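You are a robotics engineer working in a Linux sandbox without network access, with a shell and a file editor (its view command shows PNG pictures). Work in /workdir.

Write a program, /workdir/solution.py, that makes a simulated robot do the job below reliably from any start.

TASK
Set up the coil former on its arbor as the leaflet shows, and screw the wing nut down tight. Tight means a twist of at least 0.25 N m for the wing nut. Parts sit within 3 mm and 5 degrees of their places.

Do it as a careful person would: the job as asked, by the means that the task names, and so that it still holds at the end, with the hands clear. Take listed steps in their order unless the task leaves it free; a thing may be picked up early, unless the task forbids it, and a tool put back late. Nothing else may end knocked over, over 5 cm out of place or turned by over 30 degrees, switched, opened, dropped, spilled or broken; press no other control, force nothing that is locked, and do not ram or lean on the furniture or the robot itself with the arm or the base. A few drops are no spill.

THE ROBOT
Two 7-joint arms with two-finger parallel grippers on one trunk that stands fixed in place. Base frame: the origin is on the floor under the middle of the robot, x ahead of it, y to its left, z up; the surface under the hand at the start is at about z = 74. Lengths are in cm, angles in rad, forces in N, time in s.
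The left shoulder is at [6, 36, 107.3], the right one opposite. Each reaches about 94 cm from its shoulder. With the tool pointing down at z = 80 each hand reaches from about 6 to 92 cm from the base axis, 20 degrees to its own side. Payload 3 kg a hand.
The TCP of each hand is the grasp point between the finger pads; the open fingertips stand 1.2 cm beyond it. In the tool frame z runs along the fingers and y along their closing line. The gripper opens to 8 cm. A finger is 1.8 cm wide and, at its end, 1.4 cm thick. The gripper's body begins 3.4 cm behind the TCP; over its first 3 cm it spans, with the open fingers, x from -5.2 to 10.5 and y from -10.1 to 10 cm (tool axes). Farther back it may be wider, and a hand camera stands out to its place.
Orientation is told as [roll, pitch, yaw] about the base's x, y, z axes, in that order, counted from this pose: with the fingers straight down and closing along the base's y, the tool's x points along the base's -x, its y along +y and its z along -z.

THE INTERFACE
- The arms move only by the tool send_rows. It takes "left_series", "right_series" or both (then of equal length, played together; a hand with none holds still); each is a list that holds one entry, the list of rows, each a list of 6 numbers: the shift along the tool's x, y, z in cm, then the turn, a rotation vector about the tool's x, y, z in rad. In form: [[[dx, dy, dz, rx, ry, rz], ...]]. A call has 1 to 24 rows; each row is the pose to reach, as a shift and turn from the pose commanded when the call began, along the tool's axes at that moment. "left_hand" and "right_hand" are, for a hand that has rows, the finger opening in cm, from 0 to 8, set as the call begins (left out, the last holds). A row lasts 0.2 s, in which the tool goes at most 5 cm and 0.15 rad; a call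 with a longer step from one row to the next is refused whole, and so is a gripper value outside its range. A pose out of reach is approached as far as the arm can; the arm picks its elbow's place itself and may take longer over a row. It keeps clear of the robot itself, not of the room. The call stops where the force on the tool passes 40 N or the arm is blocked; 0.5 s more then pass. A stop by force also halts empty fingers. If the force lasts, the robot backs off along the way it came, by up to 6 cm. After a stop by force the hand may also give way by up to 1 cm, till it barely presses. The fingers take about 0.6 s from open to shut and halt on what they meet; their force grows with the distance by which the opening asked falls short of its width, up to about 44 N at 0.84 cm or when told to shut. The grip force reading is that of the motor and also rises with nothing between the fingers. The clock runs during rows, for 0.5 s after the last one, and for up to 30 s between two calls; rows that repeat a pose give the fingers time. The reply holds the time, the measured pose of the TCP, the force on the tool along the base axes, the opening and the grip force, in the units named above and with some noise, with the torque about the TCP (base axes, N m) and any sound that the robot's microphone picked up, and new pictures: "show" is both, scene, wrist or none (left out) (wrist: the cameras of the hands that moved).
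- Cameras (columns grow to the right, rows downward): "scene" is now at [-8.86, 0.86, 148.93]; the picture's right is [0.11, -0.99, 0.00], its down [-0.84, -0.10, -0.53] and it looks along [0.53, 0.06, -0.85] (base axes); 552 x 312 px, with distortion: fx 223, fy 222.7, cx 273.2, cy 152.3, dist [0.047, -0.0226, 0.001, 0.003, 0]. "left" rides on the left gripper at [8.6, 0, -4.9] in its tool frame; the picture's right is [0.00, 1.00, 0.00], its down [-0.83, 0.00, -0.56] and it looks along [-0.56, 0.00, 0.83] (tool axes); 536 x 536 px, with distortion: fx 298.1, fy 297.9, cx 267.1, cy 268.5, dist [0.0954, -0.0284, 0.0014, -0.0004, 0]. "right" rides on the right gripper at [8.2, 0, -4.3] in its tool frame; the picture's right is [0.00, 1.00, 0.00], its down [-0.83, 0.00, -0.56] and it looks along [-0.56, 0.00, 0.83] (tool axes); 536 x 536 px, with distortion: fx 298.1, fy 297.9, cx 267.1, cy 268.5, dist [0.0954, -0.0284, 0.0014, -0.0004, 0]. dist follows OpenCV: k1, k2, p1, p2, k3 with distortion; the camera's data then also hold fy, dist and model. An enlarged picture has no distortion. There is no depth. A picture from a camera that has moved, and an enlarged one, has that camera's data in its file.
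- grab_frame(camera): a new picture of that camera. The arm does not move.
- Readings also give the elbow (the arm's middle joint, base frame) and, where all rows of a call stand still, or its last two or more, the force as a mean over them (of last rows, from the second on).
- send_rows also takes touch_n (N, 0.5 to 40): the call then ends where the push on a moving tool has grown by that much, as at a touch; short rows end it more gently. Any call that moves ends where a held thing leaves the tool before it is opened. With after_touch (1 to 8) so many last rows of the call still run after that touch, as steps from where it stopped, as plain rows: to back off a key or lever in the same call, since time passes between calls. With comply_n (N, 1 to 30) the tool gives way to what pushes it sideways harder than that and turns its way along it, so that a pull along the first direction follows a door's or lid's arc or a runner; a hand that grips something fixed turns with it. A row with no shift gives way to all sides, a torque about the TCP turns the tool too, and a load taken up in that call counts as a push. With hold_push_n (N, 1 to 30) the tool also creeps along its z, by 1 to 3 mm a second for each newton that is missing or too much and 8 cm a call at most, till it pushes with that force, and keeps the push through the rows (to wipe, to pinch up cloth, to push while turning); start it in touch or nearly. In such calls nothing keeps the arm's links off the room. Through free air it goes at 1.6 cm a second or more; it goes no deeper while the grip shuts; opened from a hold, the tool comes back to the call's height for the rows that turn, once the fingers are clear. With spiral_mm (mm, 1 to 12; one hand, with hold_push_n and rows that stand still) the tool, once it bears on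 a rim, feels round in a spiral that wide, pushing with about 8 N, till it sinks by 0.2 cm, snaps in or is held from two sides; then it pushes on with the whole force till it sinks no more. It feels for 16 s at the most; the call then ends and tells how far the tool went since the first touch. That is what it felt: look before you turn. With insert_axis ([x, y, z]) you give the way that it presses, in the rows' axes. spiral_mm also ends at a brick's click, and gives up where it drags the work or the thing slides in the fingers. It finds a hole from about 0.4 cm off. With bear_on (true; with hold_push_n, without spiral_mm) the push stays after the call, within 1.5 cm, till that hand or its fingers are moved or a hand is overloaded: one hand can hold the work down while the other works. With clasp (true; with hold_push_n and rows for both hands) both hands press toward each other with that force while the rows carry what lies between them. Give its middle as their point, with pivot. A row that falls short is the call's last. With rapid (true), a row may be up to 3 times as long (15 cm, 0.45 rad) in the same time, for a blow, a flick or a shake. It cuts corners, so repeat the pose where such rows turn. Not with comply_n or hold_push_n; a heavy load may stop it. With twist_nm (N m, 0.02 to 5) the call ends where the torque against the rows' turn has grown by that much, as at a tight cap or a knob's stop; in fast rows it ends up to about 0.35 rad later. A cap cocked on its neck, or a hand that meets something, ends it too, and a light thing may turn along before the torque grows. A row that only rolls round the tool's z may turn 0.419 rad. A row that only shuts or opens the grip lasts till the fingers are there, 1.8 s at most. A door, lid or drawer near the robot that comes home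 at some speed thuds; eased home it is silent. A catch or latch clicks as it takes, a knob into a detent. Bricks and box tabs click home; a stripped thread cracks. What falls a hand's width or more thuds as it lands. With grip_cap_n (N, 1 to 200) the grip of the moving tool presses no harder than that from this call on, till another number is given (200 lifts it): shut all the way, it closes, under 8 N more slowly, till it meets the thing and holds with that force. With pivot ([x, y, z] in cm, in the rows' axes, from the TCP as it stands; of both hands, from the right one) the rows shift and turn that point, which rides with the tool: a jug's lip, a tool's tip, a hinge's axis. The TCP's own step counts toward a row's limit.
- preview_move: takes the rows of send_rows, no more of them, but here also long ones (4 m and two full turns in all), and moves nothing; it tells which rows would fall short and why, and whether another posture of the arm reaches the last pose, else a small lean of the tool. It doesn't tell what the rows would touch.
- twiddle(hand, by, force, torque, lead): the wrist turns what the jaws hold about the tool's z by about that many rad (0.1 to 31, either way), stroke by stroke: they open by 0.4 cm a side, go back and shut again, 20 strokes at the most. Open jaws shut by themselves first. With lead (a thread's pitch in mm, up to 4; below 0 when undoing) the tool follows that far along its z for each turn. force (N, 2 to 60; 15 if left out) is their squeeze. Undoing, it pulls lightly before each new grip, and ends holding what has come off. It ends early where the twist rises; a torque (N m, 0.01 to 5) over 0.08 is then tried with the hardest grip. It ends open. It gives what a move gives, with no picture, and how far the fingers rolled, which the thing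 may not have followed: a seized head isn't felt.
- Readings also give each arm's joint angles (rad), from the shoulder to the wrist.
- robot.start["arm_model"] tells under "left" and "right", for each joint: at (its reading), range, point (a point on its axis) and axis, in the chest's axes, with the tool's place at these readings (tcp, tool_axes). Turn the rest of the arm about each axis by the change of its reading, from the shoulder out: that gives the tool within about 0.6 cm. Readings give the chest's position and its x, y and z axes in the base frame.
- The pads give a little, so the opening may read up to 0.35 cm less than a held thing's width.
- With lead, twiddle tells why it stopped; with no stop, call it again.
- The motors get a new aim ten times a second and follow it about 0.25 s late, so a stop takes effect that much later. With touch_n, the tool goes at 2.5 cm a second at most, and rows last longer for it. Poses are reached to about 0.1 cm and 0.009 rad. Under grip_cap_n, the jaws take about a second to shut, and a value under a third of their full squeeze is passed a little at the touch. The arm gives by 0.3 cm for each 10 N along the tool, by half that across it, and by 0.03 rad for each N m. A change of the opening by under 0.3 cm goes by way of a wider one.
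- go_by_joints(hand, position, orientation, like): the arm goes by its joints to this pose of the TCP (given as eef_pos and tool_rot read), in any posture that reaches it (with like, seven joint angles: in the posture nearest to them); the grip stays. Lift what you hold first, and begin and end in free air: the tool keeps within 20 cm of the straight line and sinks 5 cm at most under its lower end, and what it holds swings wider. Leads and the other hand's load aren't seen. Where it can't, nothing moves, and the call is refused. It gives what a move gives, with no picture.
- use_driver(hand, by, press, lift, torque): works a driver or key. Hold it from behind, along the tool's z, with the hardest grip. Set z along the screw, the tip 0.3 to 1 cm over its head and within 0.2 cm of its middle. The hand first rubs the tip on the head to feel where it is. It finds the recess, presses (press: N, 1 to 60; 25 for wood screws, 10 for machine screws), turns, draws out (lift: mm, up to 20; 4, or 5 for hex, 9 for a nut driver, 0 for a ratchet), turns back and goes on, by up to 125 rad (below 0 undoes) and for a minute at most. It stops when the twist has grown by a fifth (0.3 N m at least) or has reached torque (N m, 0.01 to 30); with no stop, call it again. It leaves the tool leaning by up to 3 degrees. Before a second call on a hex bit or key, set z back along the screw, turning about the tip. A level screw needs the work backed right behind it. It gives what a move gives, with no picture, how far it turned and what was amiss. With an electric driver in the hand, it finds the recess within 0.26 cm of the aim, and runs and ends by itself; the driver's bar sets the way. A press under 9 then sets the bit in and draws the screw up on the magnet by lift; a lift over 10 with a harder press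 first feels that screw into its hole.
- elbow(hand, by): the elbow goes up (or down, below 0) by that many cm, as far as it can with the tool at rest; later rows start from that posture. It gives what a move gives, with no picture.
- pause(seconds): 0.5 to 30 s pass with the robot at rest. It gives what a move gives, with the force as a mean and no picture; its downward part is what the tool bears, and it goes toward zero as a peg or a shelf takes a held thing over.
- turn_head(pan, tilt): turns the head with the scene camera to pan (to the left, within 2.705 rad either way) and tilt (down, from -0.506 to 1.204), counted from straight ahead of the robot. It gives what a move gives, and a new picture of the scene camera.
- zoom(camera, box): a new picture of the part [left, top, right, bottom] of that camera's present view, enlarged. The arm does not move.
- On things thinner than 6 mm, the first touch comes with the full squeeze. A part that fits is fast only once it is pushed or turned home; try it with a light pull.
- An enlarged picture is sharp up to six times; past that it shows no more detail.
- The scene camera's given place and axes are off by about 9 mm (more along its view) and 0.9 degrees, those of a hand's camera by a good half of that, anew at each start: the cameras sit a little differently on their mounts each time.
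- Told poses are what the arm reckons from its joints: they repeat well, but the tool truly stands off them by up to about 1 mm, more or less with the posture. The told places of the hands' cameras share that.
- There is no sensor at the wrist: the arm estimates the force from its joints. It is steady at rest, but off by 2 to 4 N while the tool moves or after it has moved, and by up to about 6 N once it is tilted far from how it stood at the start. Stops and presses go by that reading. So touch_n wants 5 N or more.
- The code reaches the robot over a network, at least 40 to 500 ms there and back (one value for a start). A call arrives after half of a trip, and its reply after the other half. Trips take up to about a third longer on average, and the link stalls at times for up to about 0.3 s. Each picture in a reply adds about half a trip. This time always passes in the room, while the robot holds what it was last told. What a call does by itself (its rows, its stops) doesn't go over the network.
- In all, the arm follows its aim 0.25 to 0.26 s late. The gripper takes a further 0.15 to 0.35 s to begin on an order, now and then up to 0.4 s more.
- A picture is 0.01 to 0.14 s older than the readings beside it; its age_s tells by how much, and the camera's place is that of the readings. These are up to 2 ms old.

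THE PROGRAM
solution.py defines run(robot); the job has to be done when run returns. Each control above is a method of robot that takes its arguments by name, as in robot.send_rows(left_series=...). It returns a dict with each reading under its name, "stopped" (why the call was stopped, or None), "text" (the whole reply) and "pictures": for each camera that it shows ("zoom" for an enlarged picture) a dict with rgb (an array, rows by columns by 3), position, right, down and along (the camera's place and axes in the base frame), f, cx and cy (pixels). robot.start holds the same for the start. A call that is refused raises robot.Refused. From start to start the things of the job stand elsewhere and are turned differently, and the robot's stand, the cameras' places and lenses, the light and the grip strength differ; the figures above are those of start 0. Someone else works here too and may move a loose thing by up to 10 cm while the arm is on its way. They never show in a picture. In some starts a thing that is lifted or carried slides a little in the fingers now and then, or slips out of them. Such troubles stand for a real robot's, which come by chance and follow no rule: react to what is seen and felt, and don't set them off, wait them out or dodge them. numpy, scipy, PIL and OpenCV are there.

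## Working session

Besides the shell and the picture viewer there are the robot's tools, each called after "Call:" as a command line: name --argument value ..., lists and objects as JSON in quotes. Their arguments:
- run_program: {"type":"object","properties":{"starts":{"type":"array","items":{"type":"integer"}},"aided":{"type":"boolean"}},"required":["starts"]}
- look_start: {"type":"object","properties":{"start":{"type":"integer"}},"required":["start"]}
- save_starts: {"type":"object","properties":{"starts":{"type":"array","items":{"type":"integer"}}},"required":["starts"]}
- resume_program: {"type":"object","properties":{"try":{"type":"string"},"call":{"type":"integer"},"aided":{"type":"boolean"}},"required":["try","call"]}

Start 0 reads:
time: 0.0
left_eef_pos: [48.37, 33.23, 109.66]
left_tool_rot: [0.0, 0.0, 0.0]
left_wrist_force: [0.0, 0.0, 0.0]
left_ft_torque: [0.0, 0.0, 0.0]
left_grip_width: 8.0
left_gripper_force: 0.0
left_joint angles: [-0.026, -0.394, 0.084, 2.414, 0.035, 1.121, 0.037]
left_elbow: [1.5, 35.21, 139.61]
right_eef_pos: [47.9, -7.57, 105.21]
right_tool_rot: [0.0, 0.0, 0.002]
right_wrist_force: [0.0, 0.0, 0.0]
right_ft_torque: [0.0, 0.0, 0.0]
right_grip_width: 8.0
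right_gripper_force: 0.1
right_joint angles: [0.501, -0.103, 0.093, 2.239, 0.01, 1.004, 0.586]
right_elbow: [10.0, -32.99, 139.62]
chest position: [0.02, -0.02, 107.29]
chest axes: [[1.0, 0.0004, 0.0], [-0.0004, 1.0, 0.0], [0.0, 0.0, 1.0]]
head pan, tilt: [0.113, 1.009]
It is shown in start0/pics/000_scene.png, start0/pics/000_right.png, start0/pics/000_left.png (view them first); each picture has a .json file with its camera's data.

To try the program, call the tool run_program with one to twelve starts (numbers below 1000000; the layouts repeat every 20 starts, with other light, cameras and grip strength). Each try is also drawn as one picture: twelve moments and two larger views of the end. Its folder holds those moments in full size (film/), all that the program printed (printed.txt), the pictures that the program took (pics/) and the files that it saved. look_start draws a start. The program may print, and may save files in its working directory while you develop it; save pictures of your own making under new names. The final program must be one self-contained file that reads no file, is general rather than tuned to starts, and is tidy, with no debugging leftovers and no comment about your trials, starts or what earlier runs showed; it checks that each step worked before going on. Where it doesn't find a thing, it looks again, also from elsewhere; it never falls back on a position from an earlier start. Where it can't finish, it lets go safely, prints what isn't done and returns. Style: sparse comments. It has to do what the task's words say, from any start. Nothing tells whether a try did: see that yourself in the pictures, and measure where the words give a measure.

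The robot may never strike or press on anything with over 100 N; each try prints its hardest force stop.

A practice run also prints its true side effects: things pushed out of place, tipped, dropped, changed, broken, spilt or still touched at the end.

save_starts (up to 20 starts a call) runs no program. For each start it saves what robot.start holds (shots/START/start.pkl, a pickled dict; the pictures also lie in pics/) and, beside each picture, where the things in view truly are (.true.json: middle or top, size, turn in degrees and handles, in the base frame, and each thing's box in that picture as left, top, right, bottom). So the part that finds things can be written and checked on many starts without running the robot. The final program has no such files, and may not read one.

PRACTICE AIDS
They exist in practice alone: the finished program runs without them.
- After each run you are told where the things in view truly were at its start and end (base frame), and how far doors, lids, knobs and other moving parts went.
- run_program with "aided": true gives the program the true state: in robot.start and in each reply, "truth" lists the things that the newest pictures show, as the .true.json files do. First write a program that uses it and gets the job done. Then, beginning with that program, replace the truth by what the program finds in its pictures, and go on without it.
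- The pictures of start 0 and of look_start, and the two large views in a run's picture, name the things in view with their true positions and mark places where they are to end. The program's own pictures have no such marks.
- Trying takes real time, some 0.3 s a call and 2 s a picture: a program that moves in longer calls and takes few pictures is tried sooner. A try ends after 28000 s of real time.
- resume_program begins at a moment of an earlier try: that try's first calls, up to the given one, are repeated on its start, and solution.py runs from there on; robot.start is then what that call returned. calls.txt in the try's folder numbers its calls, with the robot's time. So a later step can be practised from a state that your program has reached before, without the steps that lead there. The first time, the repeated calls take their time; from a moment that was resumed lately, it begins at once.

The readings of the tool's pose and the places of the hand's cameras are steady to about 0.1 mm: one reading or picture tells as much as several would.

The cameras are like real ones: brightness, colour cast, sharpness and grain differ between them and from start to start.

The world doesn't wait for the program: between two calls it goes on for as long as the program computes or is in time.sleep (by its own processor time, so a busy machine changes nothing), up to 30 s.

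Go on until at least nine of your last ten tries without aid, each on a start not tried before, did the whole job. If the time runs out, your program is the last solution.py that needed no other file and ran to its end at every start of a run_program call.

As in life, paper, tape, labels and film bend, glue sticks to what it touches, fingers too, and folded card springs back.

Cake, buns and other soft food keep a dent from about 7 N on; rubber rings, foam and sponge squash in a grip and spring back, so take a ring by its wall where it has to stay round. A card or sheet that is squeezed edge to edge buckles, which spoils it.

```bash
cd /workdir; ls -laR . | head -50; cat start0/pics/*.json; nproc; free -g; python3 -V; pip list 2>/dev/null
```

```text
.:
total 16
drwxr-xr-x  4 agent agent 4096 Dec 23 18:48 .
drwxr-xr-x 22 root  root  4096 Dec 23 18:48 ..
drwxr-xr-x  2 agent agent 4096 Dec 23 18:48 pics
drwxr-xr-x  3 agent agent 4096 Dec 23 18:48 start0

./pics:
total 8
drwxr-xr-x 2 agent agent 4096 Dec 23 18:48 .
drwxr-xr-x 4 agent agent 4096 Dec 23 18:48 ..

./start0:
total 12
drwxr-xr-x 3 agent agent 4096 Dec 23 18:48 .
drwxr-xr-x 4 agent agent 4096 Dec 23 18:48 ..
drwxr-xr-x 2 agent agent 4096 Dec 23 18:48 pics

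./start0/pics:
total 1012
drwxr-xr-x 2 agent agent   4096 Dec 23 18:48 .
drwxr-xr-x 3 agent agent   4096 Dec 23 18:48 ..
-rw-r--r-- 1 agent agent    272 Jan  1  1970 000_left.json
-rw-r--r-- 1 agent agent 349720 Jan  1  1970 000_left.png
-rw-r--r-- 1 agent agent    270 Jan  1  1970 000_right.json
-rw-r--r-- 1 agent agent 419843 Jan  1  1970 000_right.png
-rw-r--r-- 1 agent agent    270 Jan  1  1970 000_scene.json
-rw-r--r-- 1 agent agent 239487 Jan  1  1970 000_scene.png
{"position": [39.79, 33.2, 114.54], "right": [0.0007, 1.0, 0.0001], "down": [0.8268, -0.0005, 0.5625], "along": [0.5625, -0.0003, -0.8268], "f": 298.1, "cx": 267.1, "cy": 268.5, "fy": 297.9, "dist": [0.0954, -0.0284, 0.0014, -0.0004, 0], "model": "radial", "age_s": 0.135}{"position": [39.61, -7.62, 109.51], "right": [-0.0002, 1.0, 0.0003], "down": [0.8271, -0.0, 0.5621], "along": [0.5621, 0.0004, -0.8271], "f": 298.1, "cx": 267.1, "cy": 268.5, "fy": 297.9, "dist": [0.0954, -0.0284, 0.0014, -0.0004, 0], "model": "radial", "age_s": 0.123}{"position": [-8.86, 0.86, 148.93], "right": [0.1136, -0.9935, 0.0], "down": [-0.8408, -0.0961, -0.5328], "along": [0.5293, 0.0605, -0.8463], "f": 223.0, "cx": 273.2, "cy": 152.3, "fy": 222.7, "dist": [0.047, -0.0226, 0.001, 0.003, 0], "model": "radial", "age_s": 0.136}2
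               total        used        free      shared  buff/cache   available
Mem:               3           0           3           0           0           3
Swap:              0           0           0
Python 3.13.15
```

View /workdir/start0/pics/000_scene.png

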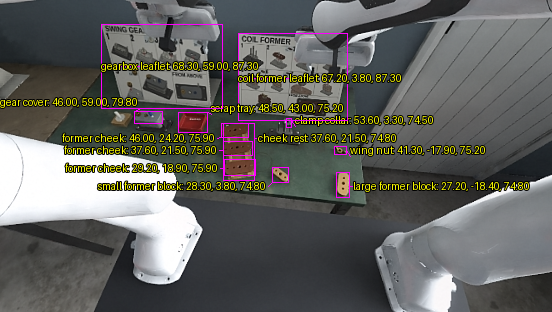

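View /workdir/start0/pics/000_right.png

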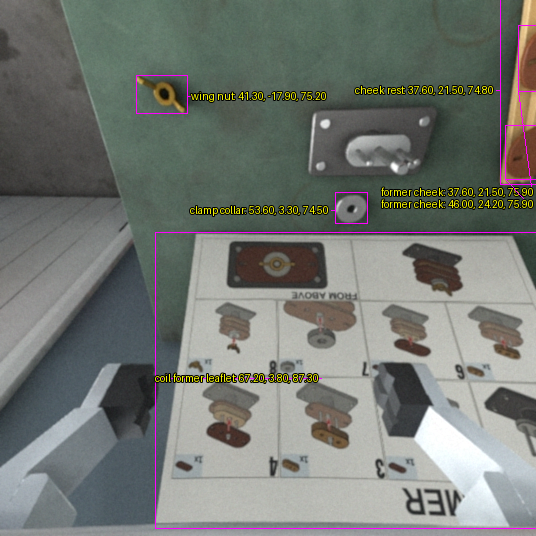

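View /workdir/start0/pics/000_left.png

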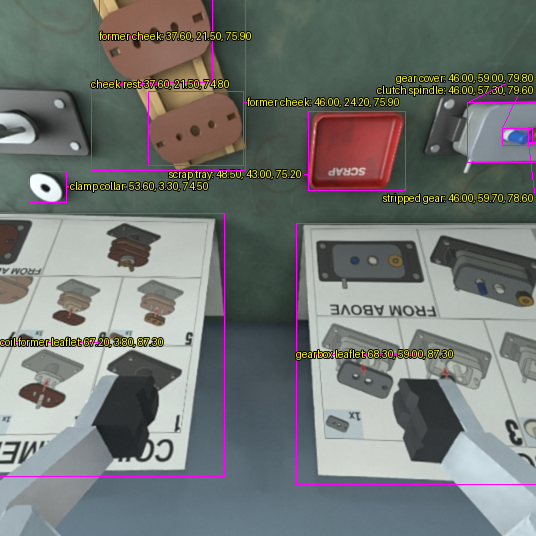

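Call:
save_starts --starts '[0,1,2,3,4,5,6,7,8,9,10,11,12,13,14,15,16,17,18,19]'

```text
shots/0: start.pkl, pics/000_scene.true.json, pics/000_right.true.json, pics/000_left.true.json
shots/1: start.pkl, pics/000_scene.true.json, pics/000_right.true.json, pics/000_left.true.json
shots/2: start.pkl, pics/000_scene.true.json, pics/000_right.true.json, pics/000_left.true.json
shots/3: start.pkl, pics/000_scene.true.json, pics/000_right.true.json, pics/000_left.true.json
shots/4: start.pkl, pics/000_scene.true.json, pics/000_right.true.json, pics/000_left.true.json
shots/5: start.pkl, pics/000_scene.true.json, pics/000_right.true.json, pics/000_left.true.json
shots/6: start.pkl, pics/000_scene.true.json, pics/000_right.true.json, pics/000_left.true.json
shots/7: start.pkl, pics/000_scene.true.json, pics/000_right.true.json, pics/000_left.true.json
shots/8: start.pkl, pics/000_scene.true.json, pics/000_right.true.json, pics/000_left.true.json
shots/9: start.pkl, pics/000_scene.true.json, pics/000_right.true.json, pics/000_left.true.json
shots/10: start.pkl, pics/000_scene.true.json, pics/000_right.true.json, pics/000_left.true.json
shots/11: start.pkl, pics/000_scene.true.json, pics/000_right.true.json, pics/000_left.true.json
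shots/12: start.pkl, pics/000_scene.true.json, pics/000_right.true.json, pics/000_left.true.json
shots/13: start.pkl, pics/000_scene.true.json, pics/000_right.true.json, pics/000_left.true.json
shots/14: start.pkl, pics/000_scene.true.json, pics/000_right.true.json, pics/000_left.true.json
shots/15: start.pkl, pics/000_scene.true.json, pics/000_right.true.json, pics/000_left.true.json
shots/16: start.pkl, pics/000_scene.true.json, pics/000_right.true.json, pics/000_left.true.json
shots/17: start.pkl, pics/000_scene.true.json, pics/000_right.true.json, pics/000_left.true.json
shots/18: start.pkl, pics/000_scene.true.json, pics/000_right.true.json, pics/000_left.true.json
shots/19: start.pkl, pics/000_scene.true.json, pics/000_right.true.json, pics/000_left.true.json
```

Call:
look_start --start 1

```text
time: 0.0
left_eef_pos: [38.57, 37.35, 104.8]
left_tool_rot: [0.0, 0.0, 0.0]
left_wrist_force: [0.0, 0.0, 0.0]
left_ft_torque: [0.0, 0.0, 0.0]
left_grip_width: 7.99
left_gripper_force: 0.0
left_joint angles: [-0.112, -0.693, 0.068, 2.768, 0.051, 1.066, -0.084]
left_elbow: [-7.7, 33.91, 136.9]
right_eef_pos: [65.31, -0.29, 103.98]
right_tool_rot: [0.0, 0.0, 0.0]
right_wrist_force: [0.0, 0.0, 0.0]
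right_ft_torque: [0.0, 0.0, 0.0]
right_grip_width: 7.99
right_gripper_force: 0.1
right_joint angles: [0.476, 0.475, 0.082, 1.487, -0.042, 1.182, 0.565]
right_elbow: [25.0, -25.41, 131.59]
chest position: [-0.01, -0.01, 107.31]
chest axes: [[1.0, 0.0, 0.0], [0.0, 1.0, 0.0], [0.0, 0.0, 1.0]]
head pan, tilt: [0.169, 0.88]
pictures: runs/002_start1/pics/000_scene.png, runs/002_start1/pics/000_right.png, runs/002_start1/pics/000_left.png
```

```bash
cd /workdir; ls -R shots/0; cat shots/0/pics/000_scene.true.json; echo; cat shots/0/pics/000_right.true.json; python3 -c "
import pickle
d=pickle.load(open('shots/0/start.pkl','rb'))
for k,v in d.items():
    if k=='pictures':
        for c,p in v.items(): print(c,{a:(b.shape if hasattr(b,'shape') and b.size>9 else b) for a,b in p.items()})
    else: print(k,repr(v))
"
```

```text
shots/0:
pics
start.pkl

shots/0/pics:
000_left.json
000_left.png
000_left.true.json
000_right.json
000_right.png
000_right.true.json
000_scene.json
000_scene.png
000_scene.true.json
{"time_s": 0.0, "things": [{"name": "former cheek", "centre": [29.2, 18.9, 75.9], "size": [11.0, 5.4, 0.5], "yaw": -75.0, "tilt": 0, "foot_top_z": [75.7, 76.2], "box": [224, 159, 255, 175]}, {"name": "large former block", "centre": [27.2, -18.4, 74.8], "size": [8.8, 3.8, 1.6], "yaw": -7.0, "tilt": 0, "foot_top_z": [74.0, 75.6], "box": [336, 172, 349, 197]}, {"name": "former cheek", "centre": [37.6, 21.5, 75.9], "size": [11.0, 5.4, 0.5], "yaw": -73.0, "tilt": 0, "foot_top_z": [75.7, 76.2], "box": [223, 141, 252, 155]}, {"name": "small former block", "centre": [28.3, 3.8, 74.8], "size": [6.6, 2.8, 1.6], "yaw": 55.0, "tilt": 0, "foot_top_z": [74.0, 75.6], "box": [272, 167, 288, 182]}, {"name": "former cheek", "centre": [46.0, 24.2, 75.9], "size": [11.0, 5.4, 0.5], "yaw": -71.0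, "tilt": 0, "foot_top_z": [75.7, 76.2], "box": [221, 123, 248, 137]}, {"name": "clamp collar", "centre": [53.6, 3.3, 74.5], "size": [3.8, 3.8, 1.0], "yaw": 94.0, "tilt": 0, "foot_top_z": [74.0, 75.0], "box": [286, 118, 291, 127]}, {"name": "wing nut", "centre": [41.3, -17.9, 75.2], "size": [5.0, 2.0, 2.4], "yaw": -123.0, "tilt": 0, "foot_top_z": [74.0, 76.4], "box": [334, 146, 346, 154]}, {"name": "coil former leaflet", "centre": [67.2, 3.8, 87.3], "size": [42.0, 19.3, 26.5], "yaw": -91.0, "tilt": 0, "foot_top_z": [74.0, 100.5], "box": [238, 33, 347, 120]}, {"name": "scrap tray", "centre": [48.5, 43.0, 75.2], "size": [10.0, 8.5, 2.5], "yaw": -90.0, "tilt": 0, "foot_top_z": [74.0, 76.5], "box": [178, 112, 207, 132]}, {"name": "cheek rest", "centre": [37.6, 21.5, 74.8], "size": [9.6, 25.0, 1.7], "yaw": -73.0, "tilt": 0, "foot_top_z": [74.0, 75.7], "box": [223, 123, 254, 180]}, {"name": "clutch spindle", "centre": [46.0, 57.3, 79.6], "size": [2.7, 2.7, 5.9], "yaw": -90.0, "tilt": 0, "foot_top_z": [76.7, 82.6]}, {"name": "gear cover", "centre": [46.0, 59.0, 79.8], "size": [9.6, 5.4, 0.8], "yaw": -90.0, "tilt": 0, "foot_top_z": [79.4, 80.2], "box": [134, 111, 162, 123]}, {"name": "stripped gear", "centre": [46.0, 59.7, 78.6], "size": [3.6, 3.6, 4.8], "yaw": -90.0, "tilt": 0, "foot_top_z": [76.2, 81.0]}, {"name": "gearbox leaflet", "centre": [68.3, 59.0, 87.3], "size": [42.0, 19.3, 26.5], "yaw": -90.0, "tilt": 0, "foot_top_z": [74.0, 100.5], "box": [101, 24, 222, 108]}]}
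{"time_s": 0.0, "things": [{"name": "former cheek", "centre": [29.2, 18.9, 75.9], "size": [11.0, 5.4, 0.5], "yaw": -75.0, "tilt": 0, "foot_top_z": [75.7, 76.2]}, {"name": "large former block", "centre": [27.2, -18.4, 74.8], "size": [8.8, 3.8, 1.6], "yaw": -7.0, "tilt": 0, "foot_top_z": [74.0, 75.6]}, {"name": "former cheek", "centre": [37.6, 21.5, 75.9], "size": [11.0, 5.4, 0.5], "yaw": -73.0, "tilt": 0, "foot_top_z": [75.7, 76.2], "box": [518, 25, 544, 91]}, {"name": "small former block", "centre": [28.3, 3.8, 74.8], "size": [6.6, 2.8, 1.6], "yaw": 55.0, "tilt": 0, "foot_top_z": [74.0, 75.6]}, {"name": "former cheek", "centre": [46.0, 24.2, 75.9], "size": [11.0, 5.4, 0.5], "yaw": -71.0, "tilt": 0, "foot_top_z": [75.7, 76.2], "box": [505, 125, 541, 179]}, {"name": "clamp collar", "centre": [53.6, 3.3, 74.5], "size": [3.8, 3.8, 1.0], "yaw": 94.0, "tilt": 0, "foot_top_z": [74.0, 75.0], "box": [335, 192, 367, 223]}, {"name": "wing nut", "centre": [41.3, -17.9, 75.2], "size": [5.0, 2.0, 2.4], "yaw": -123.0, "tilt": 0, "foot_top_z": [74.0, 76.4], "box": [136, 75, 187, 113]}, {"name": "coil former leaflet", "centre": [67.2, 3.8, 87.3], "size": [42.0, 19.3, 26.5], "yaw": -91.0, "tilt": 0, "foot_top_z": [74.0, 100.5], "box": [155, 232, 545, 528]}, {"name": "scrap tray", "centre": [48.5, 43.0, 75.2], "size": [10.0, 8.5, 2.5], "yaw": -90.0, "tilt": 0, "foot_top_z": [74.0, 76.5]}, {"name": "cheek rest", "centre": [37.6, 21.5, 74.8], "size": [9.6, 25.0, 1.7], "yaw": -73.0, "tilt": 0, "foot_top_z": [74.0, 75.7], "box": [500, -8, 544, 184]}, {"name": "clutch spindle", "centre": [46.0, 57.3, 79.6], "size": [2.7, 2.7, 5.9], "yaw": -90.0, "tilt": 0, "foot_top_z": [76.7, 82.6]}, {"name": "gear cover", "centre": [46.0, 59.0, 79.8], "size": [9.6, 5.4, 0.8], "yaw": -90.0, "tilt": 0, "foot_top_z":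 [79.4, 80.2]}, {"name": "stripped gear", "centre": [46.0, 59.7, 78.6], "size": [3.6, 3.6, 4.8], "yaw": -90.0, "tilt": 0, "foot_top_z": [76.2, 81.0]}, {"name": "gearbox leaflet", "centre": [68.3, 59.0, 87.3], "size": [42.0, 19.3, 26.5], "yaw": -90.0, "tilt": 0, "foot_top_z": [74.0, 100.5]}]}stopped None
text 'time: 0.0\nleft_eef_pos: [48.37, 33.23, 109.66]\nleft_tool_rot: [0.0, 0.0, 0.0]\nleft_wrist_force: [0.0, 0.0, 0.0]\nleft_ft_torque: [0.0, 0.0, 0.0]\nleft_grip_width: 8.0\nleft_gripper_force: 0.0\nleft_joint angles: [-0.026, -0.394, 0.084, 2.414, 0.035, 1.121, 0.037]\nleft_elbow: [1.5, 35.21, 139.61]\nright_eef_pos: [47.9, -7.57, 105.21]\nright_tool_rot: [0.0, 0.0, 0.002]\nright_wrist_force: [0.0, 0.0, 0.0]\nright_ft_torque: [0.0, 0.0, 0.0]\nright_grip_width: 8.0\nright_gripper_force: 0.1\nright_joint angles: [0.501, -0.103, 0.093, 2.239, 0.01, 1.004, 0.586]\nright_elbow: [10.0, -32.99, 139.62]\nchest position: [0.02, -0.02, 107.29]\nchest axes: [[1.0, 0.0004, 0.0], [-0.0004, 1.0, 0.0], [0.0, 0.0, 1.0]]\nhead pan, tilt: [0.113, 1.009]'
time 0.0
left_eef_pos [48.37, 33.23, 109.66]
left_tool_rot [0.0, 0.0, 0.0]
left_wrist_force [0.0, 0.0, 0.0]
left_ft_torque [0.0, 0.0, 0.0]
left_grip_width 8.0
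left_gripper_force 0.0
left_joint angles [-0.026, -0.394, 0.084, 2.414, 0.035, 1.121, 0.037]
left_elbow [1.5, 35.21, 139.61]
right_eef_pos [47.9, -7.57, 105.21]
right_tool_rot [0.0, 0.0, 0.002]
right_wrist_force [0.0, 0.0, 0.0]
right_ft_torque [0.0, 0.0, 0.0]
right_grip_width 8.0
right_gripper_force 0.1
right_joint angles [0.501, -0.103, 0.093, 2.239, 0.01, 1.004, 0.586]
right_elbow [10.0, -32.99, 139.62]
chest position [0.02, -0.02, 107.29]
chest axes [[1.0, 0.0004, 0.0], [-0.0004, 1.0, 0.0], [0.0, 0.0, 1.0]]
head pan, tilt [0.113, 1.009]
scene {'position': array([ -8.86,   0.86, 148.93]), 'right': array([ 0.1136, -0.9935,  0.    ]), 'down': array([-0.8408, -0.0961, -0.5328]), 'along': array([ 0.5293,  0.0605, -0.8463]), 'f': 223.0, 'cx': 273.2, 'cy': 152.3, 'fy': 222.7, 'dist': array([ 0.047 , -0.0226,  0.001 ,  0.003 ,  0.    ]), 'model': 'radial', 'age_s': 0.136, 'rgb': (312, 552, 3)}
right {'position': array([ 39.61,  -7.62, 109.51]), 'right': array([-2.e-04,  1.e+00,  3.e-04]), 'down': array([ 0.8271, -0.    ,  0.5621]), 'along': array([ 5.621e-01,  4.000e-04, -8.271e-01]), 'f': 298.1, 'cx': 267.1, 'cy': 268.5, 'fy': 297.9, 'dist': array([ 0.0954, -0.0284,  0.0014, -0.0004,  0.    ]), 'model': 'radial', 'age_s': 0.123, 'rgb': (536, 536, 3)}
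left {'position': array([ 39.79,  33.2 , 114.54]), 'right': array([7.e-04, 1.e+00, 1.e-04]), 'down': array([ 8.268e-01, -5.000e-04,  5.625e-01]), 'along': array([ 5.625e-01, -3.000e-04, -8.268e-01]), 'f': 298.1, 'cx': 267.1, 'cy': 268.5, 'fy': 297.9, 'dist': array([ 0.0954, -0.0284,  0.0014, -0.0004,  0.    ]), 'model': 'radial', 'age_s': 0.135, 'rgb': (536, 536, 3)}
arm_model {'left': {'at': [-0.02548, -0.39427, 0.08343, 2.41414, 0.03543, 1.11998, 0.0363], 'range': [[-2.86234, 2.86234], [-1.72788, 1.72788], [-2.86234, 2.86234], [0.10472, 3.03687], [-2.86234, 2.86234], [-0.57596, 3.12414], [-3.64774, 2.07694]], 'point': [[6.0, 36.0, 0.0], [6.0, 36.0, 0.0], [-6.13, 35.69, 29.18], [1.47, 35.2, 32.33], [39.6, 33.53, 23.05], [39.6, 33.53, 23.05], [48.4, 33.21, 12.36]], 'axis': [[0.0, 0.0, -1.0], [-0.0255, 0.9997, 0.0], [0.384, 0.0098, -0.9233], [0.0514, 0.9982, 0.032], [-0.8998, 0.0324, 0.4351], [0.0361, 0.9994, 0.0001], [-0.0006, -0.0001, 1.0]], 'slides': [False, False, False, False, False, False, False], 'tcp': [48.41, 33.21, 2.36], 'tool_axes': [[-1.0, -0.0002, -0.0006], [-0.0002, 1.0, 0.0001], [0.0006, 0.0001, -1.0]]}, 'right': {'at': [0.50073, -0.10228, 0.0932, 2.23961, 0.01134, 1.00356, 0.58626], 'range': [[-2.86234, 2.86234], [-1.72788, 1.72788], [-2.86234, 2.86234], [0.10472, 3.03687], [-2.86234, 2.86234], [-0.57596, 3.12414], [-3.64774, 2.07694]], 'point': [[6.0, -36.0, 0.0], [6.0, -36.0, 0.0], [3.17, -37.55, 31.43], [9.97, -32.95, 32.27], [40.57, -12.47, 18.61], [40.57, -12.47, 18.61], [47.89, -7.59, 7.91]], 'axis': [[0.0, 0.0, 1.0], [-0.4801, 0.8772, 0.0], [-0.0896, -0.0491, 0.9948], [-0.5591, 0.829, -0.0095], [0.7022, 0.4674, -0.5371], [-0.5541, 0.8324, 0.0], [0.0002, 0.0001, -1.0]], 'slides': [False, False, False, False, False, False, False], 'tcp': [47.9, -7.59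, -2.09], 'tool_axes': [[-1.0, -0.001, -0.0002], [-0.001, 1.0, 0.0001], [0.0002, 0.0001, -1.0]]}}
```

View /workdir/runs/002_start1/pics/000_scene.png

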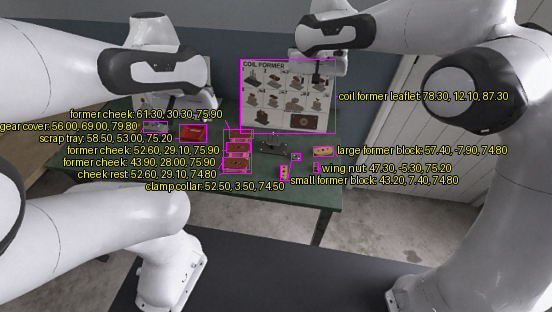

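```bash
cd /workdir; python3 -c "
import json,pickle
for s in range(20):
    d=pickle.load(open(f'shots/{s}/start.pkl','rb'))
    print('---',s,d['left_eef_pos'],d['right_eef_pos'],d['left_tool_rot'],d['right_tool_rot'],d['head pan, tilt'],d['pictures']['scene']['position'])
    T={}
    for c in ['scene','left','right']:
        for t in json.load(open(f'shots/{s}/pics/000_{c}.true.json'))['things']:
            T[(t['name'],tuple(t['centre']))]=t
    for k in sorted(T):
        t=T[k]
        if 'gear' in k[0] or 'clutch' in k[0]: continue
        print('   ',t['name'],t['centre'],t['size'],t['yaw'],t['tilt'])
"; python3 -c "
from PIL import Image
W=Image.new('RGB',(552*3,312*4))
for s in range(12):
    W.paste(Image.open(f'/workdir/shots/{s}/pics/000_scene.png'),(552*(s%3),312*(s//3)))
W.save('/workdir/pics/scenes.png')
"
```

```text
--- 0 [48.37, 33.23, 109.66] [47.9, -7.57, 105.21] [0.0, 0.0, 0.0] [0.0, 0.0, 0.002] [0.113, 1.009] [ -8.86   0.86 148.93]
    cheek rest [37.6, 21.5, 74.8] [9.6, 25.0, 1.7] -73.0 0
    clamp collar [53.6, 3.3, 74.5] [3.8, 3.8, 1.0] 94.0 0
    coil former leaflet [67.2, 3.8, 87.3] [42.0, 19.3, 26.5] -91.0 0
    former cheek [29.2, 18.9, 75.9] [11.0, 5.4, 0.5] -75.0 0
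    former cheek [37.6, 21.5, 75.9] [11.0, 5.4, 0.5] -73.0 0
    former cheek [46.0, 24.2, 75.9] [11.0, 5.4, 0.5] -71.0 0
    large former block [27.2, -18.4, 74.8] [8.8, 3.8, 1.6] -7.0 0
    scrap tray [48.5, 43.0, 75.2] [10.0, 8.5, 2.5] -90.0 0
    small former block [28.3, 3.8, 74.8] [6.6, 2.8, 1.6] 55.0 0
    wing nut [41.3, -17.9, 75.2] [5.0, 2.0, 2.4] -123.0 0
--- 1 [38.57, 37.35, 104.8] [65.31, -0.29, 103.98] [0.0, 0.0, 0.0] [0.0, 0.0, 0.0] [0.169, 0.88] [ -7.48   1.54 149.31]
    cheek rest [52.6, 29.1, 74.8] [9.6, 25.0, 1.7] -82.0 0
    clamp collar [52.5, 3.5, 74.5] [3.8, 3.8, 1.0] -82.0 0
    coil former leaflet [78.3, 12.1, 87.3] [42.0, 19.3, 26.5] -88.0 0
    former cheek [43.9, 28.0, 75.9] [11.0, 5.4, 0.5] -84.0 0
    former cheek [52.6, 29.1, 75.9] [11.0, 5.4, 0.5] -82.0 0
    former cheek [61.3, 30.3, 75.9] [11.0, 5.4, 0.5] -80.0 0
    large former block [57.4, -7.9, 74.8] [8.8, 3.8, 1.6] 113.0 0
    scrap tray [58.5, 53.0, 75.2] [10.0, 8.5, 2.5] -90.0 0
    small former block [43.2, 7.4, 74.8] [6.6, 2.8, 1.6] 4.0 0
    wing nut [47.3, -5.3, 75.2] [5.0, 2.0, 2.4] -150.0 0
--- 2 [59.23, 30.07, 113.25] [56.28, -22.79, 110.66] [0.0, -0.002, -0.002] [0.0, -0.002, -0.002] [-0.047, 0.935] [ -8.3   -0.37 149.5 ]
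    clamp collar [38.5, -5.6, 74.5] [3.8, 3.8, 1.0] -14.0 0
    coil former leaflet [73.5, -8.3, 87.3] [42.0, 19.3, 26.5] -92.0 0
    former cheek [34.8, 9.8, 75.9] [11.0, 5.4, 0.5] -94.0 0
    former cheek [43.6, 9.4, 75.9] [11.0, 5.4, 0.5] -92.0 0
    former cheek [52.4, 9.1, 75.9] [11.0, 5.4, 0.5] -90.0 0
    large former block [50.6, -36.2, 74.8] [8.8, 3.8, 1.6] -138.0 0
    scrap tray [53.5, 28.0, 75.2] [10.0, 8.5, 2.5] -90.0 0
    small former block [42.0, -17.3, 74.8] [6.6, 2.8, 1.6] 46.0 0
    wing nut [47.2, 0.6, 75.2] [5.0, 2.0, 2.4] 170.0 0
--- 3 [43.73, 46.47, 102.7] [52.66, -0.13, 104.3] [0.0, 0.0, 0.0] [0.0, 0.0, 0.0] [0.026, 1.011] [ -8.83   0.2  148.92]
    cheek rest [42.3, 26.7, 74.8] [9.6, 25.0, 1.7] -76.0 0
    clamp collar [41.0, -1.9, 74.5] [3.8, 3.8, 1.0] 91.0 0
    coil former leaflet [67.5, 9.3, 87.3] [42.0, 19.3, 26.5] -91.0 0
    former cheek [33.7, 24.5, 75.9] [11.0, 5.4, 0.5] -78.0 0
    former cheek [42.3, 26.7, 75.9] [11.0, 5.4, 0.5] -76.0 0
    former cheek [50.8, 28.8, 75.9] [11.0, 5.4, 0.5] -74.0 0
    large former block [46.9, -11.8, 74.8] [8.8, 3.8, 1.6] -77.0 0
    scrap tray [48.5, 48.0, 75.2] [10.0, 8.5, 2.5] -90.0 0
    small former block [27.4, 9.9, 74.8] [6.6, 2.8, 1.6] 114.0 0
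    wing nut [35.2, -6.0, 75.2] [5.0, 2.0, 2.4] -91.0 0
--- 4 [49.31, 43.18, 107.93] [40.75, -5.04, 108.35] [0.0, 0.0, -0.002] [0.0, 0.0, 0.0] [0.035, 0.983] [ -8.63   0.28 149.13]
    cheek rest [36.5, 24.0, 74.8] [9.6, 25.0, 1.7] -106.0 0
    clamp collar [32.4, 10.7, 74.5] [3.8, 3.8, 1.0] -151.0 0
    coil former leaflet [68.7, 1.5, 87.3] [42.0, 19.3, 26.5] -91.0 0
    former cheek [28.1, 26.5, 75.9] [11.0, 5.4, 0.5] -108.0 0
    former cheek [36.5, 24.0, 75.9] [11.0, 5.4, 0.5] -106.0 0
    former cheek [45.0, 21.6, 75.9] [11.0, 5.4, 0.5] -104.0 0
    large former block [38.0, -6.2, 74.8] [8.8, 3.8, 1.6] -156.0 0
    scrap tray [48.5, 43.0, 75.2] [10.0, 8.5, 2.5] -90.0 0
    small former block [29.9, 3.5, 74.8] [6.6, 2.8, 1.6] -16.0 0
    wing nut [26.6, -19.7, 75.2] [5.0, 2.0, 2.4] 64.0 0
--- 5 [56.77, 21.75, 103.45] [63.17, -25.12, 109.99] [0.002, 0.0, 0.0] [0.0, 0.0, 0.002] [-0.094, 0.965] [ -8.53  -0.75 149.27]
    cheek rest [46.3, 13.8, 74.8] [9.6, 25.0, 1.7] -116.0 0
    clamp collar [42.2, -18.2, 74.5] [3.8, 3.8, 1.0] 112.0 0
    coil former leaflet [72.6, -3.9, 87.3] [42.0, 19.3, 26.5] -92.0 0
    former cheek [38.4, 17.7, 75.9] [11.0, 5.4, 0.5] -118.0 0
    former cheek [46.3, 13.8, 75.9] [11.0, 5.4, 0.5] -116.0 0
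    former cheek [54.1, 9.8, 75.9] [11.0, 5.4, 0.5] -114.0 0
    large former block [35.3, -4.2, 74.8] [8.8, 3.8, 1.6] 113.0 0
    scrap tray [53.5, 33.0, 75.2] [10.0, 8.5, 2.5] -90.0 0
    small former block [44.3, -9.2, 74.8] [6.6, 2.8, 1.6] -143.0 0
    wing nut [55.8, -20.7, 75.2] [5.0, 2.0, 2.4] 62.0 0
--- 6 [49.56, 42.66, 105.17] [53.83, -2.15, 105.82] [0.0, 0.0, 0.0] [0.0, 0.0, 0.002] [0.033, 0.948] [ -8.38   0.26 149.4 ]
    cheek rest [47.7, 25.1, 74.8] [9.6, 25.0, 1.7] -94.0 0
    clamp collar [36.4, 7.4, 74.5] [3.8, 3.8, 1.0] 64.0 0
    coil former leaflet [72.4, 10.3, 87.3] [42.0, 19.3, 26.5] -91.0 0
    former cheek [38.9, 25.7, 75.9] [11.0, 5.4, 0.5] -96.0 0
    former cheek [47.7, 25.1, 75.9] [11.0, 5.4, 0.5] -94.0 0
    former cheek [56.5, 24.5, 75.9] [11.0, 5.4, 0.5] -92.0 0
    large former block [43.5, 13.0, 74.8] [8.8, 3.8, 1.6] -74.0 0
    scrap tray [53.5, 48.0, 75.2] [10.0, 8.5, 2.5] -90.0 0
    small former block [43.8, -2.3, 74.8] [6.6, 2.8, 1.6] 115.0 0
    wing nut [33.9, -6.4, 75.2] [5.0, 2.0, 2.4] -46.0 0
--- 7 [52.58, 29.21, 105.8] [50.46, -10.45, 113.05] [0.0, 0.0, 0.0] [0.0, -0.001, -0.002] [-0.14, 0.991] [ -8.75  -1.07 149.07]
    cheek rest [41.6, 16.8, 74.8] [9.6, 25.0, 1.7] -90.0 0
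    clamp collar [57.8, -13.5, 74.5] [3.8, 3.8, 1.0] 40.0 0
    coil former leaflet [72.4, 0.5, 87.3] [42.0, 19.3, 26.5] -89.0 0
    former cheek [32.8, 16.8, 75.9] [11.0, 5.4, 0.5] -92.0 0
    former cheek [41.6, 16.8, 75.9] [11.0, 5.4, 0.5] -90.0 0
    former cheek [50.4, 16.8, 75.9] [11.0, 5.4, 0.5] -88.0 0
    large former block [46.2, -23.9, 74.8] [8.8, 3.8, 1.6] 178.0 0
    scrap tray [53.5, 38.0, 75.2] [10.0, 8.5, 2.5] -90.0 0
    small former block [46.8, -15.7, 74.8] [6.6, 2.8, 1.6] -29.0 0
    wing nut [37.2, -15.8, 75.2] [5.0, 2.0, 2.4] -125.0 0
--- 8 [40.21, 45.65, 111.67] [52.81, 3.89, 107.26] [0.0, 0.0, 0.0] [0.0, 0.002, 0.002] [0.061, 0.96] [ -8.47   0.49 149.31]
    cheek rest [43.1, 26.1, 74.8] [9.6, 25.0, 1.7] -70.0 0
    clamp collar [57.6, 5.9, 74.5] [3.8, 3.8, 1.0] 96.0 0
    coil former leaflet [72.9, 10.6, 87.3] [42.0, 19.3, 26.5] -87.0 0
    former cheek [34.8, 23.1, 75.9] [11.0, 5.4, 0.5] -72.0 0
    former cheek [43.1, 26.1, 75.9] [11.0, 5.4, 0.5] -70.0 0
    former cheek [51.4, 29.0, 75.9] [11.0, 5.4, 0.5] -68.0 0
    large former block [36.8, 2.6, 74.8] [8.8, 3.8, 1.6] 155.0 0
    scrap tray [53.5, 48.0, 75.2] [10.0, 8.5, 2.5] -90.0 0
    small former block [46.1, -8.5, 74.8] [6.6, 2.8, 1.6] 54.0 0
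    wing nut [36.7, 11.6, 75.2] [5.0, 2.0, 2.4] -162.0 0
--- 9 [50.57, 25.67, 111.77] [66.61, -17.28, 106.71] [0.0, 0.0, 0.0] [0.0, -0.002, 0.0] [-0.061, 0.993] [ -8.71  -0.46 149.06]
    cheek rest [37.7, 13.8, 74.8] [9.6, 25.0, 1.7] -104.0 0
    clamp collar [33.3, -22.9, 74.5] [3.8, 3.8, 1.0] -76.0 0
    coil former leaflet [68.1, -2.7, 87.3] [42.0, 19.3, 26.5] -90.0 0
    former cheek [29.1, 16.0, 75.9] [11.0, 5.4, 0.5] -106.0 0
    former cheek [37.7, 13.8, 75.9] [11.0, 5.4, 0.5] -104.0 0
    former cheek [46.2, 11.6, 75.9] [11.0, 5.4, 0.5] -102.0 0
    large former block [36.2, -6.1, 74.8] [8.8, 3.8, 1.6] -70.0 0
    scrap tray [48.5, 33.0, 75.2] [10.0, 8.5, 2.5] -90.0 0
    small former block [46.2, -26.2, 74.8] [6.6, 2.8, 1.6] 109.0 0
    wing nut [54.0, -2.4, 75.2] [5.0, 2.0, 2.4] 55.0 0
--- 10 [50.92, 30.19, 104.49] [66.12, -16.68, 106.55] [0.0, 0.0, 0.0] [0.0, -0.002, -0.002] [0.0, 0.78] [ -7.33  -0.   150.85]
    cheek rest [65.1, 20.1, 74.8] [9.6, 25.0, 1.7] -70.0 0
    clamp collar [73.9, -12.7, 74.5] [3.8, 3.8, 1.0] 1.0 0
    coil former leaflet [93.8, -2.9, 87.3] [42.0, 19.3, 26.5] -89.0 0
    former cheek [56.8, 17.1, 75.9] [11.0, 5.4, 0.5] -72.0 0
    former cheek [65.1, 20.1, 75.9] [11.0, 5.4, 0.5] -70.0 0
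    former cheek [73.4, 23.0, 75.9] [11.0, 5.4, 0.5] -68.0 0
    large former block [60.2, 5.4, 74.8] [8.8, 3.8, 1.6] 167.0 0
    scrap tray [73.5, 38.0, 75.2] [10.0, 8.5, 2.5] -90.0 0
    small former block [59.5, -19.4, 74.8] [6.6, 2.8, 1.6] -39.0 0
    wing nut [68.8, -22.0, 75.2] [5.0, 2.0, 2.4] 67.0 0
--- 11 [46.0, 23.41, 111.6] [66.81, -19.46, 103.35] [0.0, 0.0, 0.002] [0.0, 0.0, 0.002] [0.054, 0.904] [ -8.1    0.45 149.76]
    cheek rest [46.8, 14.5, 74.8] [9.6, 25.0, 1.7] -87.0 0
    clamp collar [46.1, 1.0, 74.5] [3.8, 3.8, 1.0] 11.0 0
    coil former leaflet [78.9, 0.6, 87.3] [42.0, 19.3, 26.5] -91.0 0
    former cheek [38.0, 14.1, 75.9] [11.0, 5.4, 0.5] -89.0 0
    former cheek [46.8, 14.5, 75.9] [11.0, 5.4, 0.5] -87.0 0
    former cheek [55.6, 14.9, 75.9] [11.0, 5.4, 0.5] -85.0 0
    large former block [44.1, -23.9, 74.8] [8.8, 3.8, 1.6] 169.0 0
    scrap tray [58.5, 38.0, 75.2] [10.0, 8.5, 2.5] -90.0 0
    small former block [58.1, -22.1, 74.8] [6.6, 2.8, 1.6] -145.0 0
    wing nut [48.3, -11.5, 75.2] [5.0, 2.0, 2.4] 23.0 0
--- 12 [52.96, 40.44, 103.09] [64.73, -19.26, 111.63] [0.0, 0.002, 0.0] [0.0, 0.0, 0.0] [0.215, 0.976] [ -8.74   1.67 149.2 ]
    cheek rest [49.5, 17.0, 74.8] [9.6, 25.0, 1.7] -78.0 0
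    clamp collar [46.7, -5.9, 74.5] [3.8, 3.8, 1.0] 132.0 0
    coil former leaflet [77.7, 9.3, 87.3] [42.0, 19.3, 26.5] -91.0 0
    former cheek [40.9, 15.2, 75.9] [11.0, 5.4, 0.5] -80.0 0
    former cheek [49.5, 17.0, 75.9] [11.0, 5.4, 0.5] -78.0 0
    former cheek [58.1, 18.8, 75.9] [11.0, 5.4, 0.5] -76.0 0
    large former block [38.7, -6.7, 74.8] [8.8, 3.8, 1.6] 72.0 0
    scrap tray [58.5, 43.0, 75.2] [10.0, 8.5, 2.5] -90.0 0
    small former block [55.1, -8.2, 74.8] [6.6, 2.8, 1.6] -103.0 0
    wing nut [36.6, -17.5, 75.2] [5.0, 2.0, 2.4] -102.0 0
--- 13 [57.71, 38.93, 108.63] [55.87, -16.18, 110.25] [0.0, 0.002, -0.002] [0.0, 0.0, 0.0] [-0.031, 0.796] [ -7.43  -0.28 150.7 ]
    cheek rest [62.6, 18.9, 74.8] [9.6, 25.0, 1.7] -108.0 0
    clamp collar [60.3, -13.8, 74.5] [3.8, 3.8, 1.0] 106.0 0
    former cheek [54.3, 21.6, 75.9] [11.0, 5.4, 0.5] -110.0 0
    former cheek [62.6, 18.9, 75.9] [11.0, 5.4, 0.5] -108.0 0
    former cheek [71.0, 16.1, 75.9] [11.0, 5.4, 0.5] -106.0 0
    large former block [75.9, -19.8, 74.8] [8.8, 3.8, 1.6] -116.0 0
    scrap tray [73.5, 38.0, 75.2] [10.0, 8.5, 2.5] -90.0 0
    small former block [57.4, -5.5, 74.8] [6.6, 2.8, 1.6] -134.0 0
    wing nut [64.3, -25.1, 75.2] [5.0, 2.0, 2.4] -22.0 0
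--- 14 [48.63, 30.43, 110.72] [58.16, -10.59, 104.66] [0.0, 0.0, 0.0] [0.0, 0.0, -0.001] [0.07, 0.979] [ -8.61   0.55 149.16]
    cheek rest [43.5, 17.9, 74.8] [9.6, 25.0, 1.7] -64.0 0
    clamp collar [54.0, -0.8, 74.5] [3.8, 3.8, 1.0] 50.0 0
    coil former leaflet [68.4, -1.0, 87.3] [42.0, 19.3, 26.5] -90.0 0
    former cheek [35.6, 14.1, 75.9] [11.0, 5.4, 0.5] -66.0 0
    former cheek [43.5, 17.9, 75.9] [11.0, 5.4, 0.5] -64.0 0
    former cheek [51.5, 21.7, 75.9] [11.0, 5.4, 0.5] -62.0 0
    large former block [33.9, -4.1, 74.8] [8.8, 3.8, 1.6] 144.0 0
    scrap tray [48.5, 38.0, 75.2] [10.0, 8.5, 2.5] -90.0 0
    small former block [42.1, -17.7, 74.8] [6.6, 2.8, 1.6] 9.0 0
    wing nut [51.6, -10.7, 75.2] [5.0, 2.0, 2.4] 90.0 0
--- 15 [36.9, 39.53, 110.54] [40.59, 6.05, 109.81] [0.0, 0.002, -0.002] [0.0, -0.002, 0.002] [0.106, 0.946] [ -8.41   0.86 149.43]
    cheek rest [42.4, 34.1, 74.8] [9.6, 25.0, 1.7] -81.0 0
    clamp collar [42.7, 21.7, 74.5] [3.8, 3.8, 1.0] -85.0 0
    coil former leaflet [71.4, 11.4, 87.3] [42.0, 19.3, 26.5] -91.0 0
    former cheek [33.7, 32.7, 75.9] [11.0, 5.4, 0.5] -83.0 0
    former cheek [42.4, 34.1, 75.9] [11.0, 5.4, 0.5] -81.0 0
    former cheek [51.1, 35.4, 75.9] [11.0, 5.4, 0.5] -79.0 0
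    large former block [45.1, -9.5, 74.8] [8.8, 3.8, 1.6] 160.0 0
    scrap tray [53.5, 53.0, 75.2] [10.0, 8.5, 2.5] -90.0 0
    small former block [33.2, 21.0, 74.8] [6.6, 2.8, 1.6] -169.0 0
    wing nut [34.4, 0.8, 75.2] [5.0, 2.0, 2.4] 120.0 0
--- 16 [47.01, 25.8, 113.01] [62.49, -17.18, 110.95] [0.0, 0.0, 0.0] [0.0, 0.0, 0.0] [-0.08, 0.965] [ -8.52  -0.64 149.27]
    cheek rest [43.2, 18.4, 74.8] [9.6, 25.0, 1.7] -93.0 0
    clamp collar [39.8, -5.0, 74.5] [3.8, 3.8, 1.0] 104.0 0
    coil former leaflet [72.1, -3.0, 87.3] [42.0, 19.3, 26.5] -91.0 0
    former cheek [34.4, 18.9, 75.9] [11.0, 5.4, 0.5] -95.0 0
    former cheek [43.2, 18.4, 75.9] [11.0, 5.4, 0.5] -93.0 0
    former cheek [52.0, 17.9, 75.9] [11.0, 5.4, 0.5] -91.0 0
    large former block [47.1, -20.7, 74.8] [8.8, 3.8, 1.6] 60.0 0
    scrap tray [53.5, 38.0, 75.2] [10.0, 8.5, 2.5] -90.0 0
    small former block [58.9, -1.6, 74.8] [6.6, 2.8, 1.6] 91.0 0
    wing nut [37.3, -21.1, 75.2] [5.0, 2.0, 2.4] -178.0 0
--- 17 [50.58, 43.28, 107.08] [40.87, -3.6, 108.3] [0.0, 0.0, 0.0] [0.0, 0.0, 0.0] [0.051, 0.916] [ -8.17   0.42 149.67]
    cheek rest [51.9, 20.1, 74.8] [9.6, 25.0, 1.7] -88.0 0
    clamp collar [43.7, 5.6, 74.5] [3.8, 3.8, 1.0] 87.0 0
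    former cheek [43.1, 19.7, 75.9] [11.0, 5.4, 0.5] -90.0 0
    former cheek [51.9, 20.1, 75.9] [11.0, 5.4, 0.5] -88.0 0
    former cheek [60.7, 20.4, 75.9] [11.0, 5.4, 0.5] -86.0 0
    large former block [41.0, -11.2, 74.8] [8.8, 3.8, 1.6] -149.0 0
    scrap tray [58.5, 38.0, 75.2] [10.0, 8.5, 2.5] -90.0 0
    small former block [47.0, -23.4, 74.8] [6.6, 2.8, 1.6] -82.0 0
    wing nut [60.2, 9.8, 75.2] [5.0, 2.0, 2.4] 63.0 0
--- 18 [48.35, 27.32, 112.61] [58.87, -15.31, 106.22] [0.0, -0.002, -0.002] [0.0, 0.0, 0.0] [0.04, 0.867] [ -7.85   0.34 150.08]
    cheek rest [69.4, 11.5, 74.8] [9.6, 25.0, 1.7] -130.0 0
    clamp collar [60.1, -14.6, 74.5] [3.8, 3.8, 1.0] 53.0 0
    coil former leaflet [79.2, -15.6, 87.3] [42.0, 19.3, 26.5] -134.0 0
    former cheek [62.7, 17.2, 75.9] [11.0, 5.4, 0.5] -132.0 0
    former cheek [69.4, 11.5, 75.9] [11.0, 5.4, 0.5] -130.0 0
    former cheek [76.2, 5.9, 75.9] [11.0, 5.4, 0.5] -128.0 0
    large former block [52.5, 8.8, 74.8] [8.8, 3.8, 1.6] -45.0 0
    small former block [39.0, -4.5, 74.8] [6.6, 2.8, 1.6] 116.0 0
    wing nut [47.5, -12.2, 75.2] [5.0, 2.0, 2.4] 110.0 0
--- 19 [58.47, 33.94, 112.72] [52.1, -16.95, 102.58] [0.0, 0.002, 0.0] [-0.001, 0.0, 0.0] [0.049, 0.977] [ -8.58   0.38 149.18]
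    cheek rest [42.6, 17.2, 74.8] [9.6, 25.0, 1.7] -78.0 0
    clamp collar [54.5, 5.1, 74.5] [3.8, 3.8, 1.0] -113.0 0
    coil former leaflet [68.4, -1.0, 87.3] [42.0, 19.3, 26.5] -90.0 0
    former cheek [34.0, 15.3, 75.9] [11.0, 5.4, 0.5] -80.0 0
    former cheek [42.6, 17.2, 75.9] [11.0, 5.4, 0.5] -78.0 0
    former cheek [51.2, 19.0, 75.9] [11.0, 5.4, 0.5] -76.0 0
    large former block [34.2, -8.3, 74.8] [8.8, 3.8, 1.6] 40.0 0
    scrap tray [48.5, 38.0, 75.2] [10.0, 8.5, 2.5] -90.0 0
    small former block [37.2, -21.6, 74.8] [6.6, 2.8, 1.6] -88.0 0
    wing nut [54.7, -9.6, 75.2] [5.0, 2.0, 2.4] 88.0 0
```

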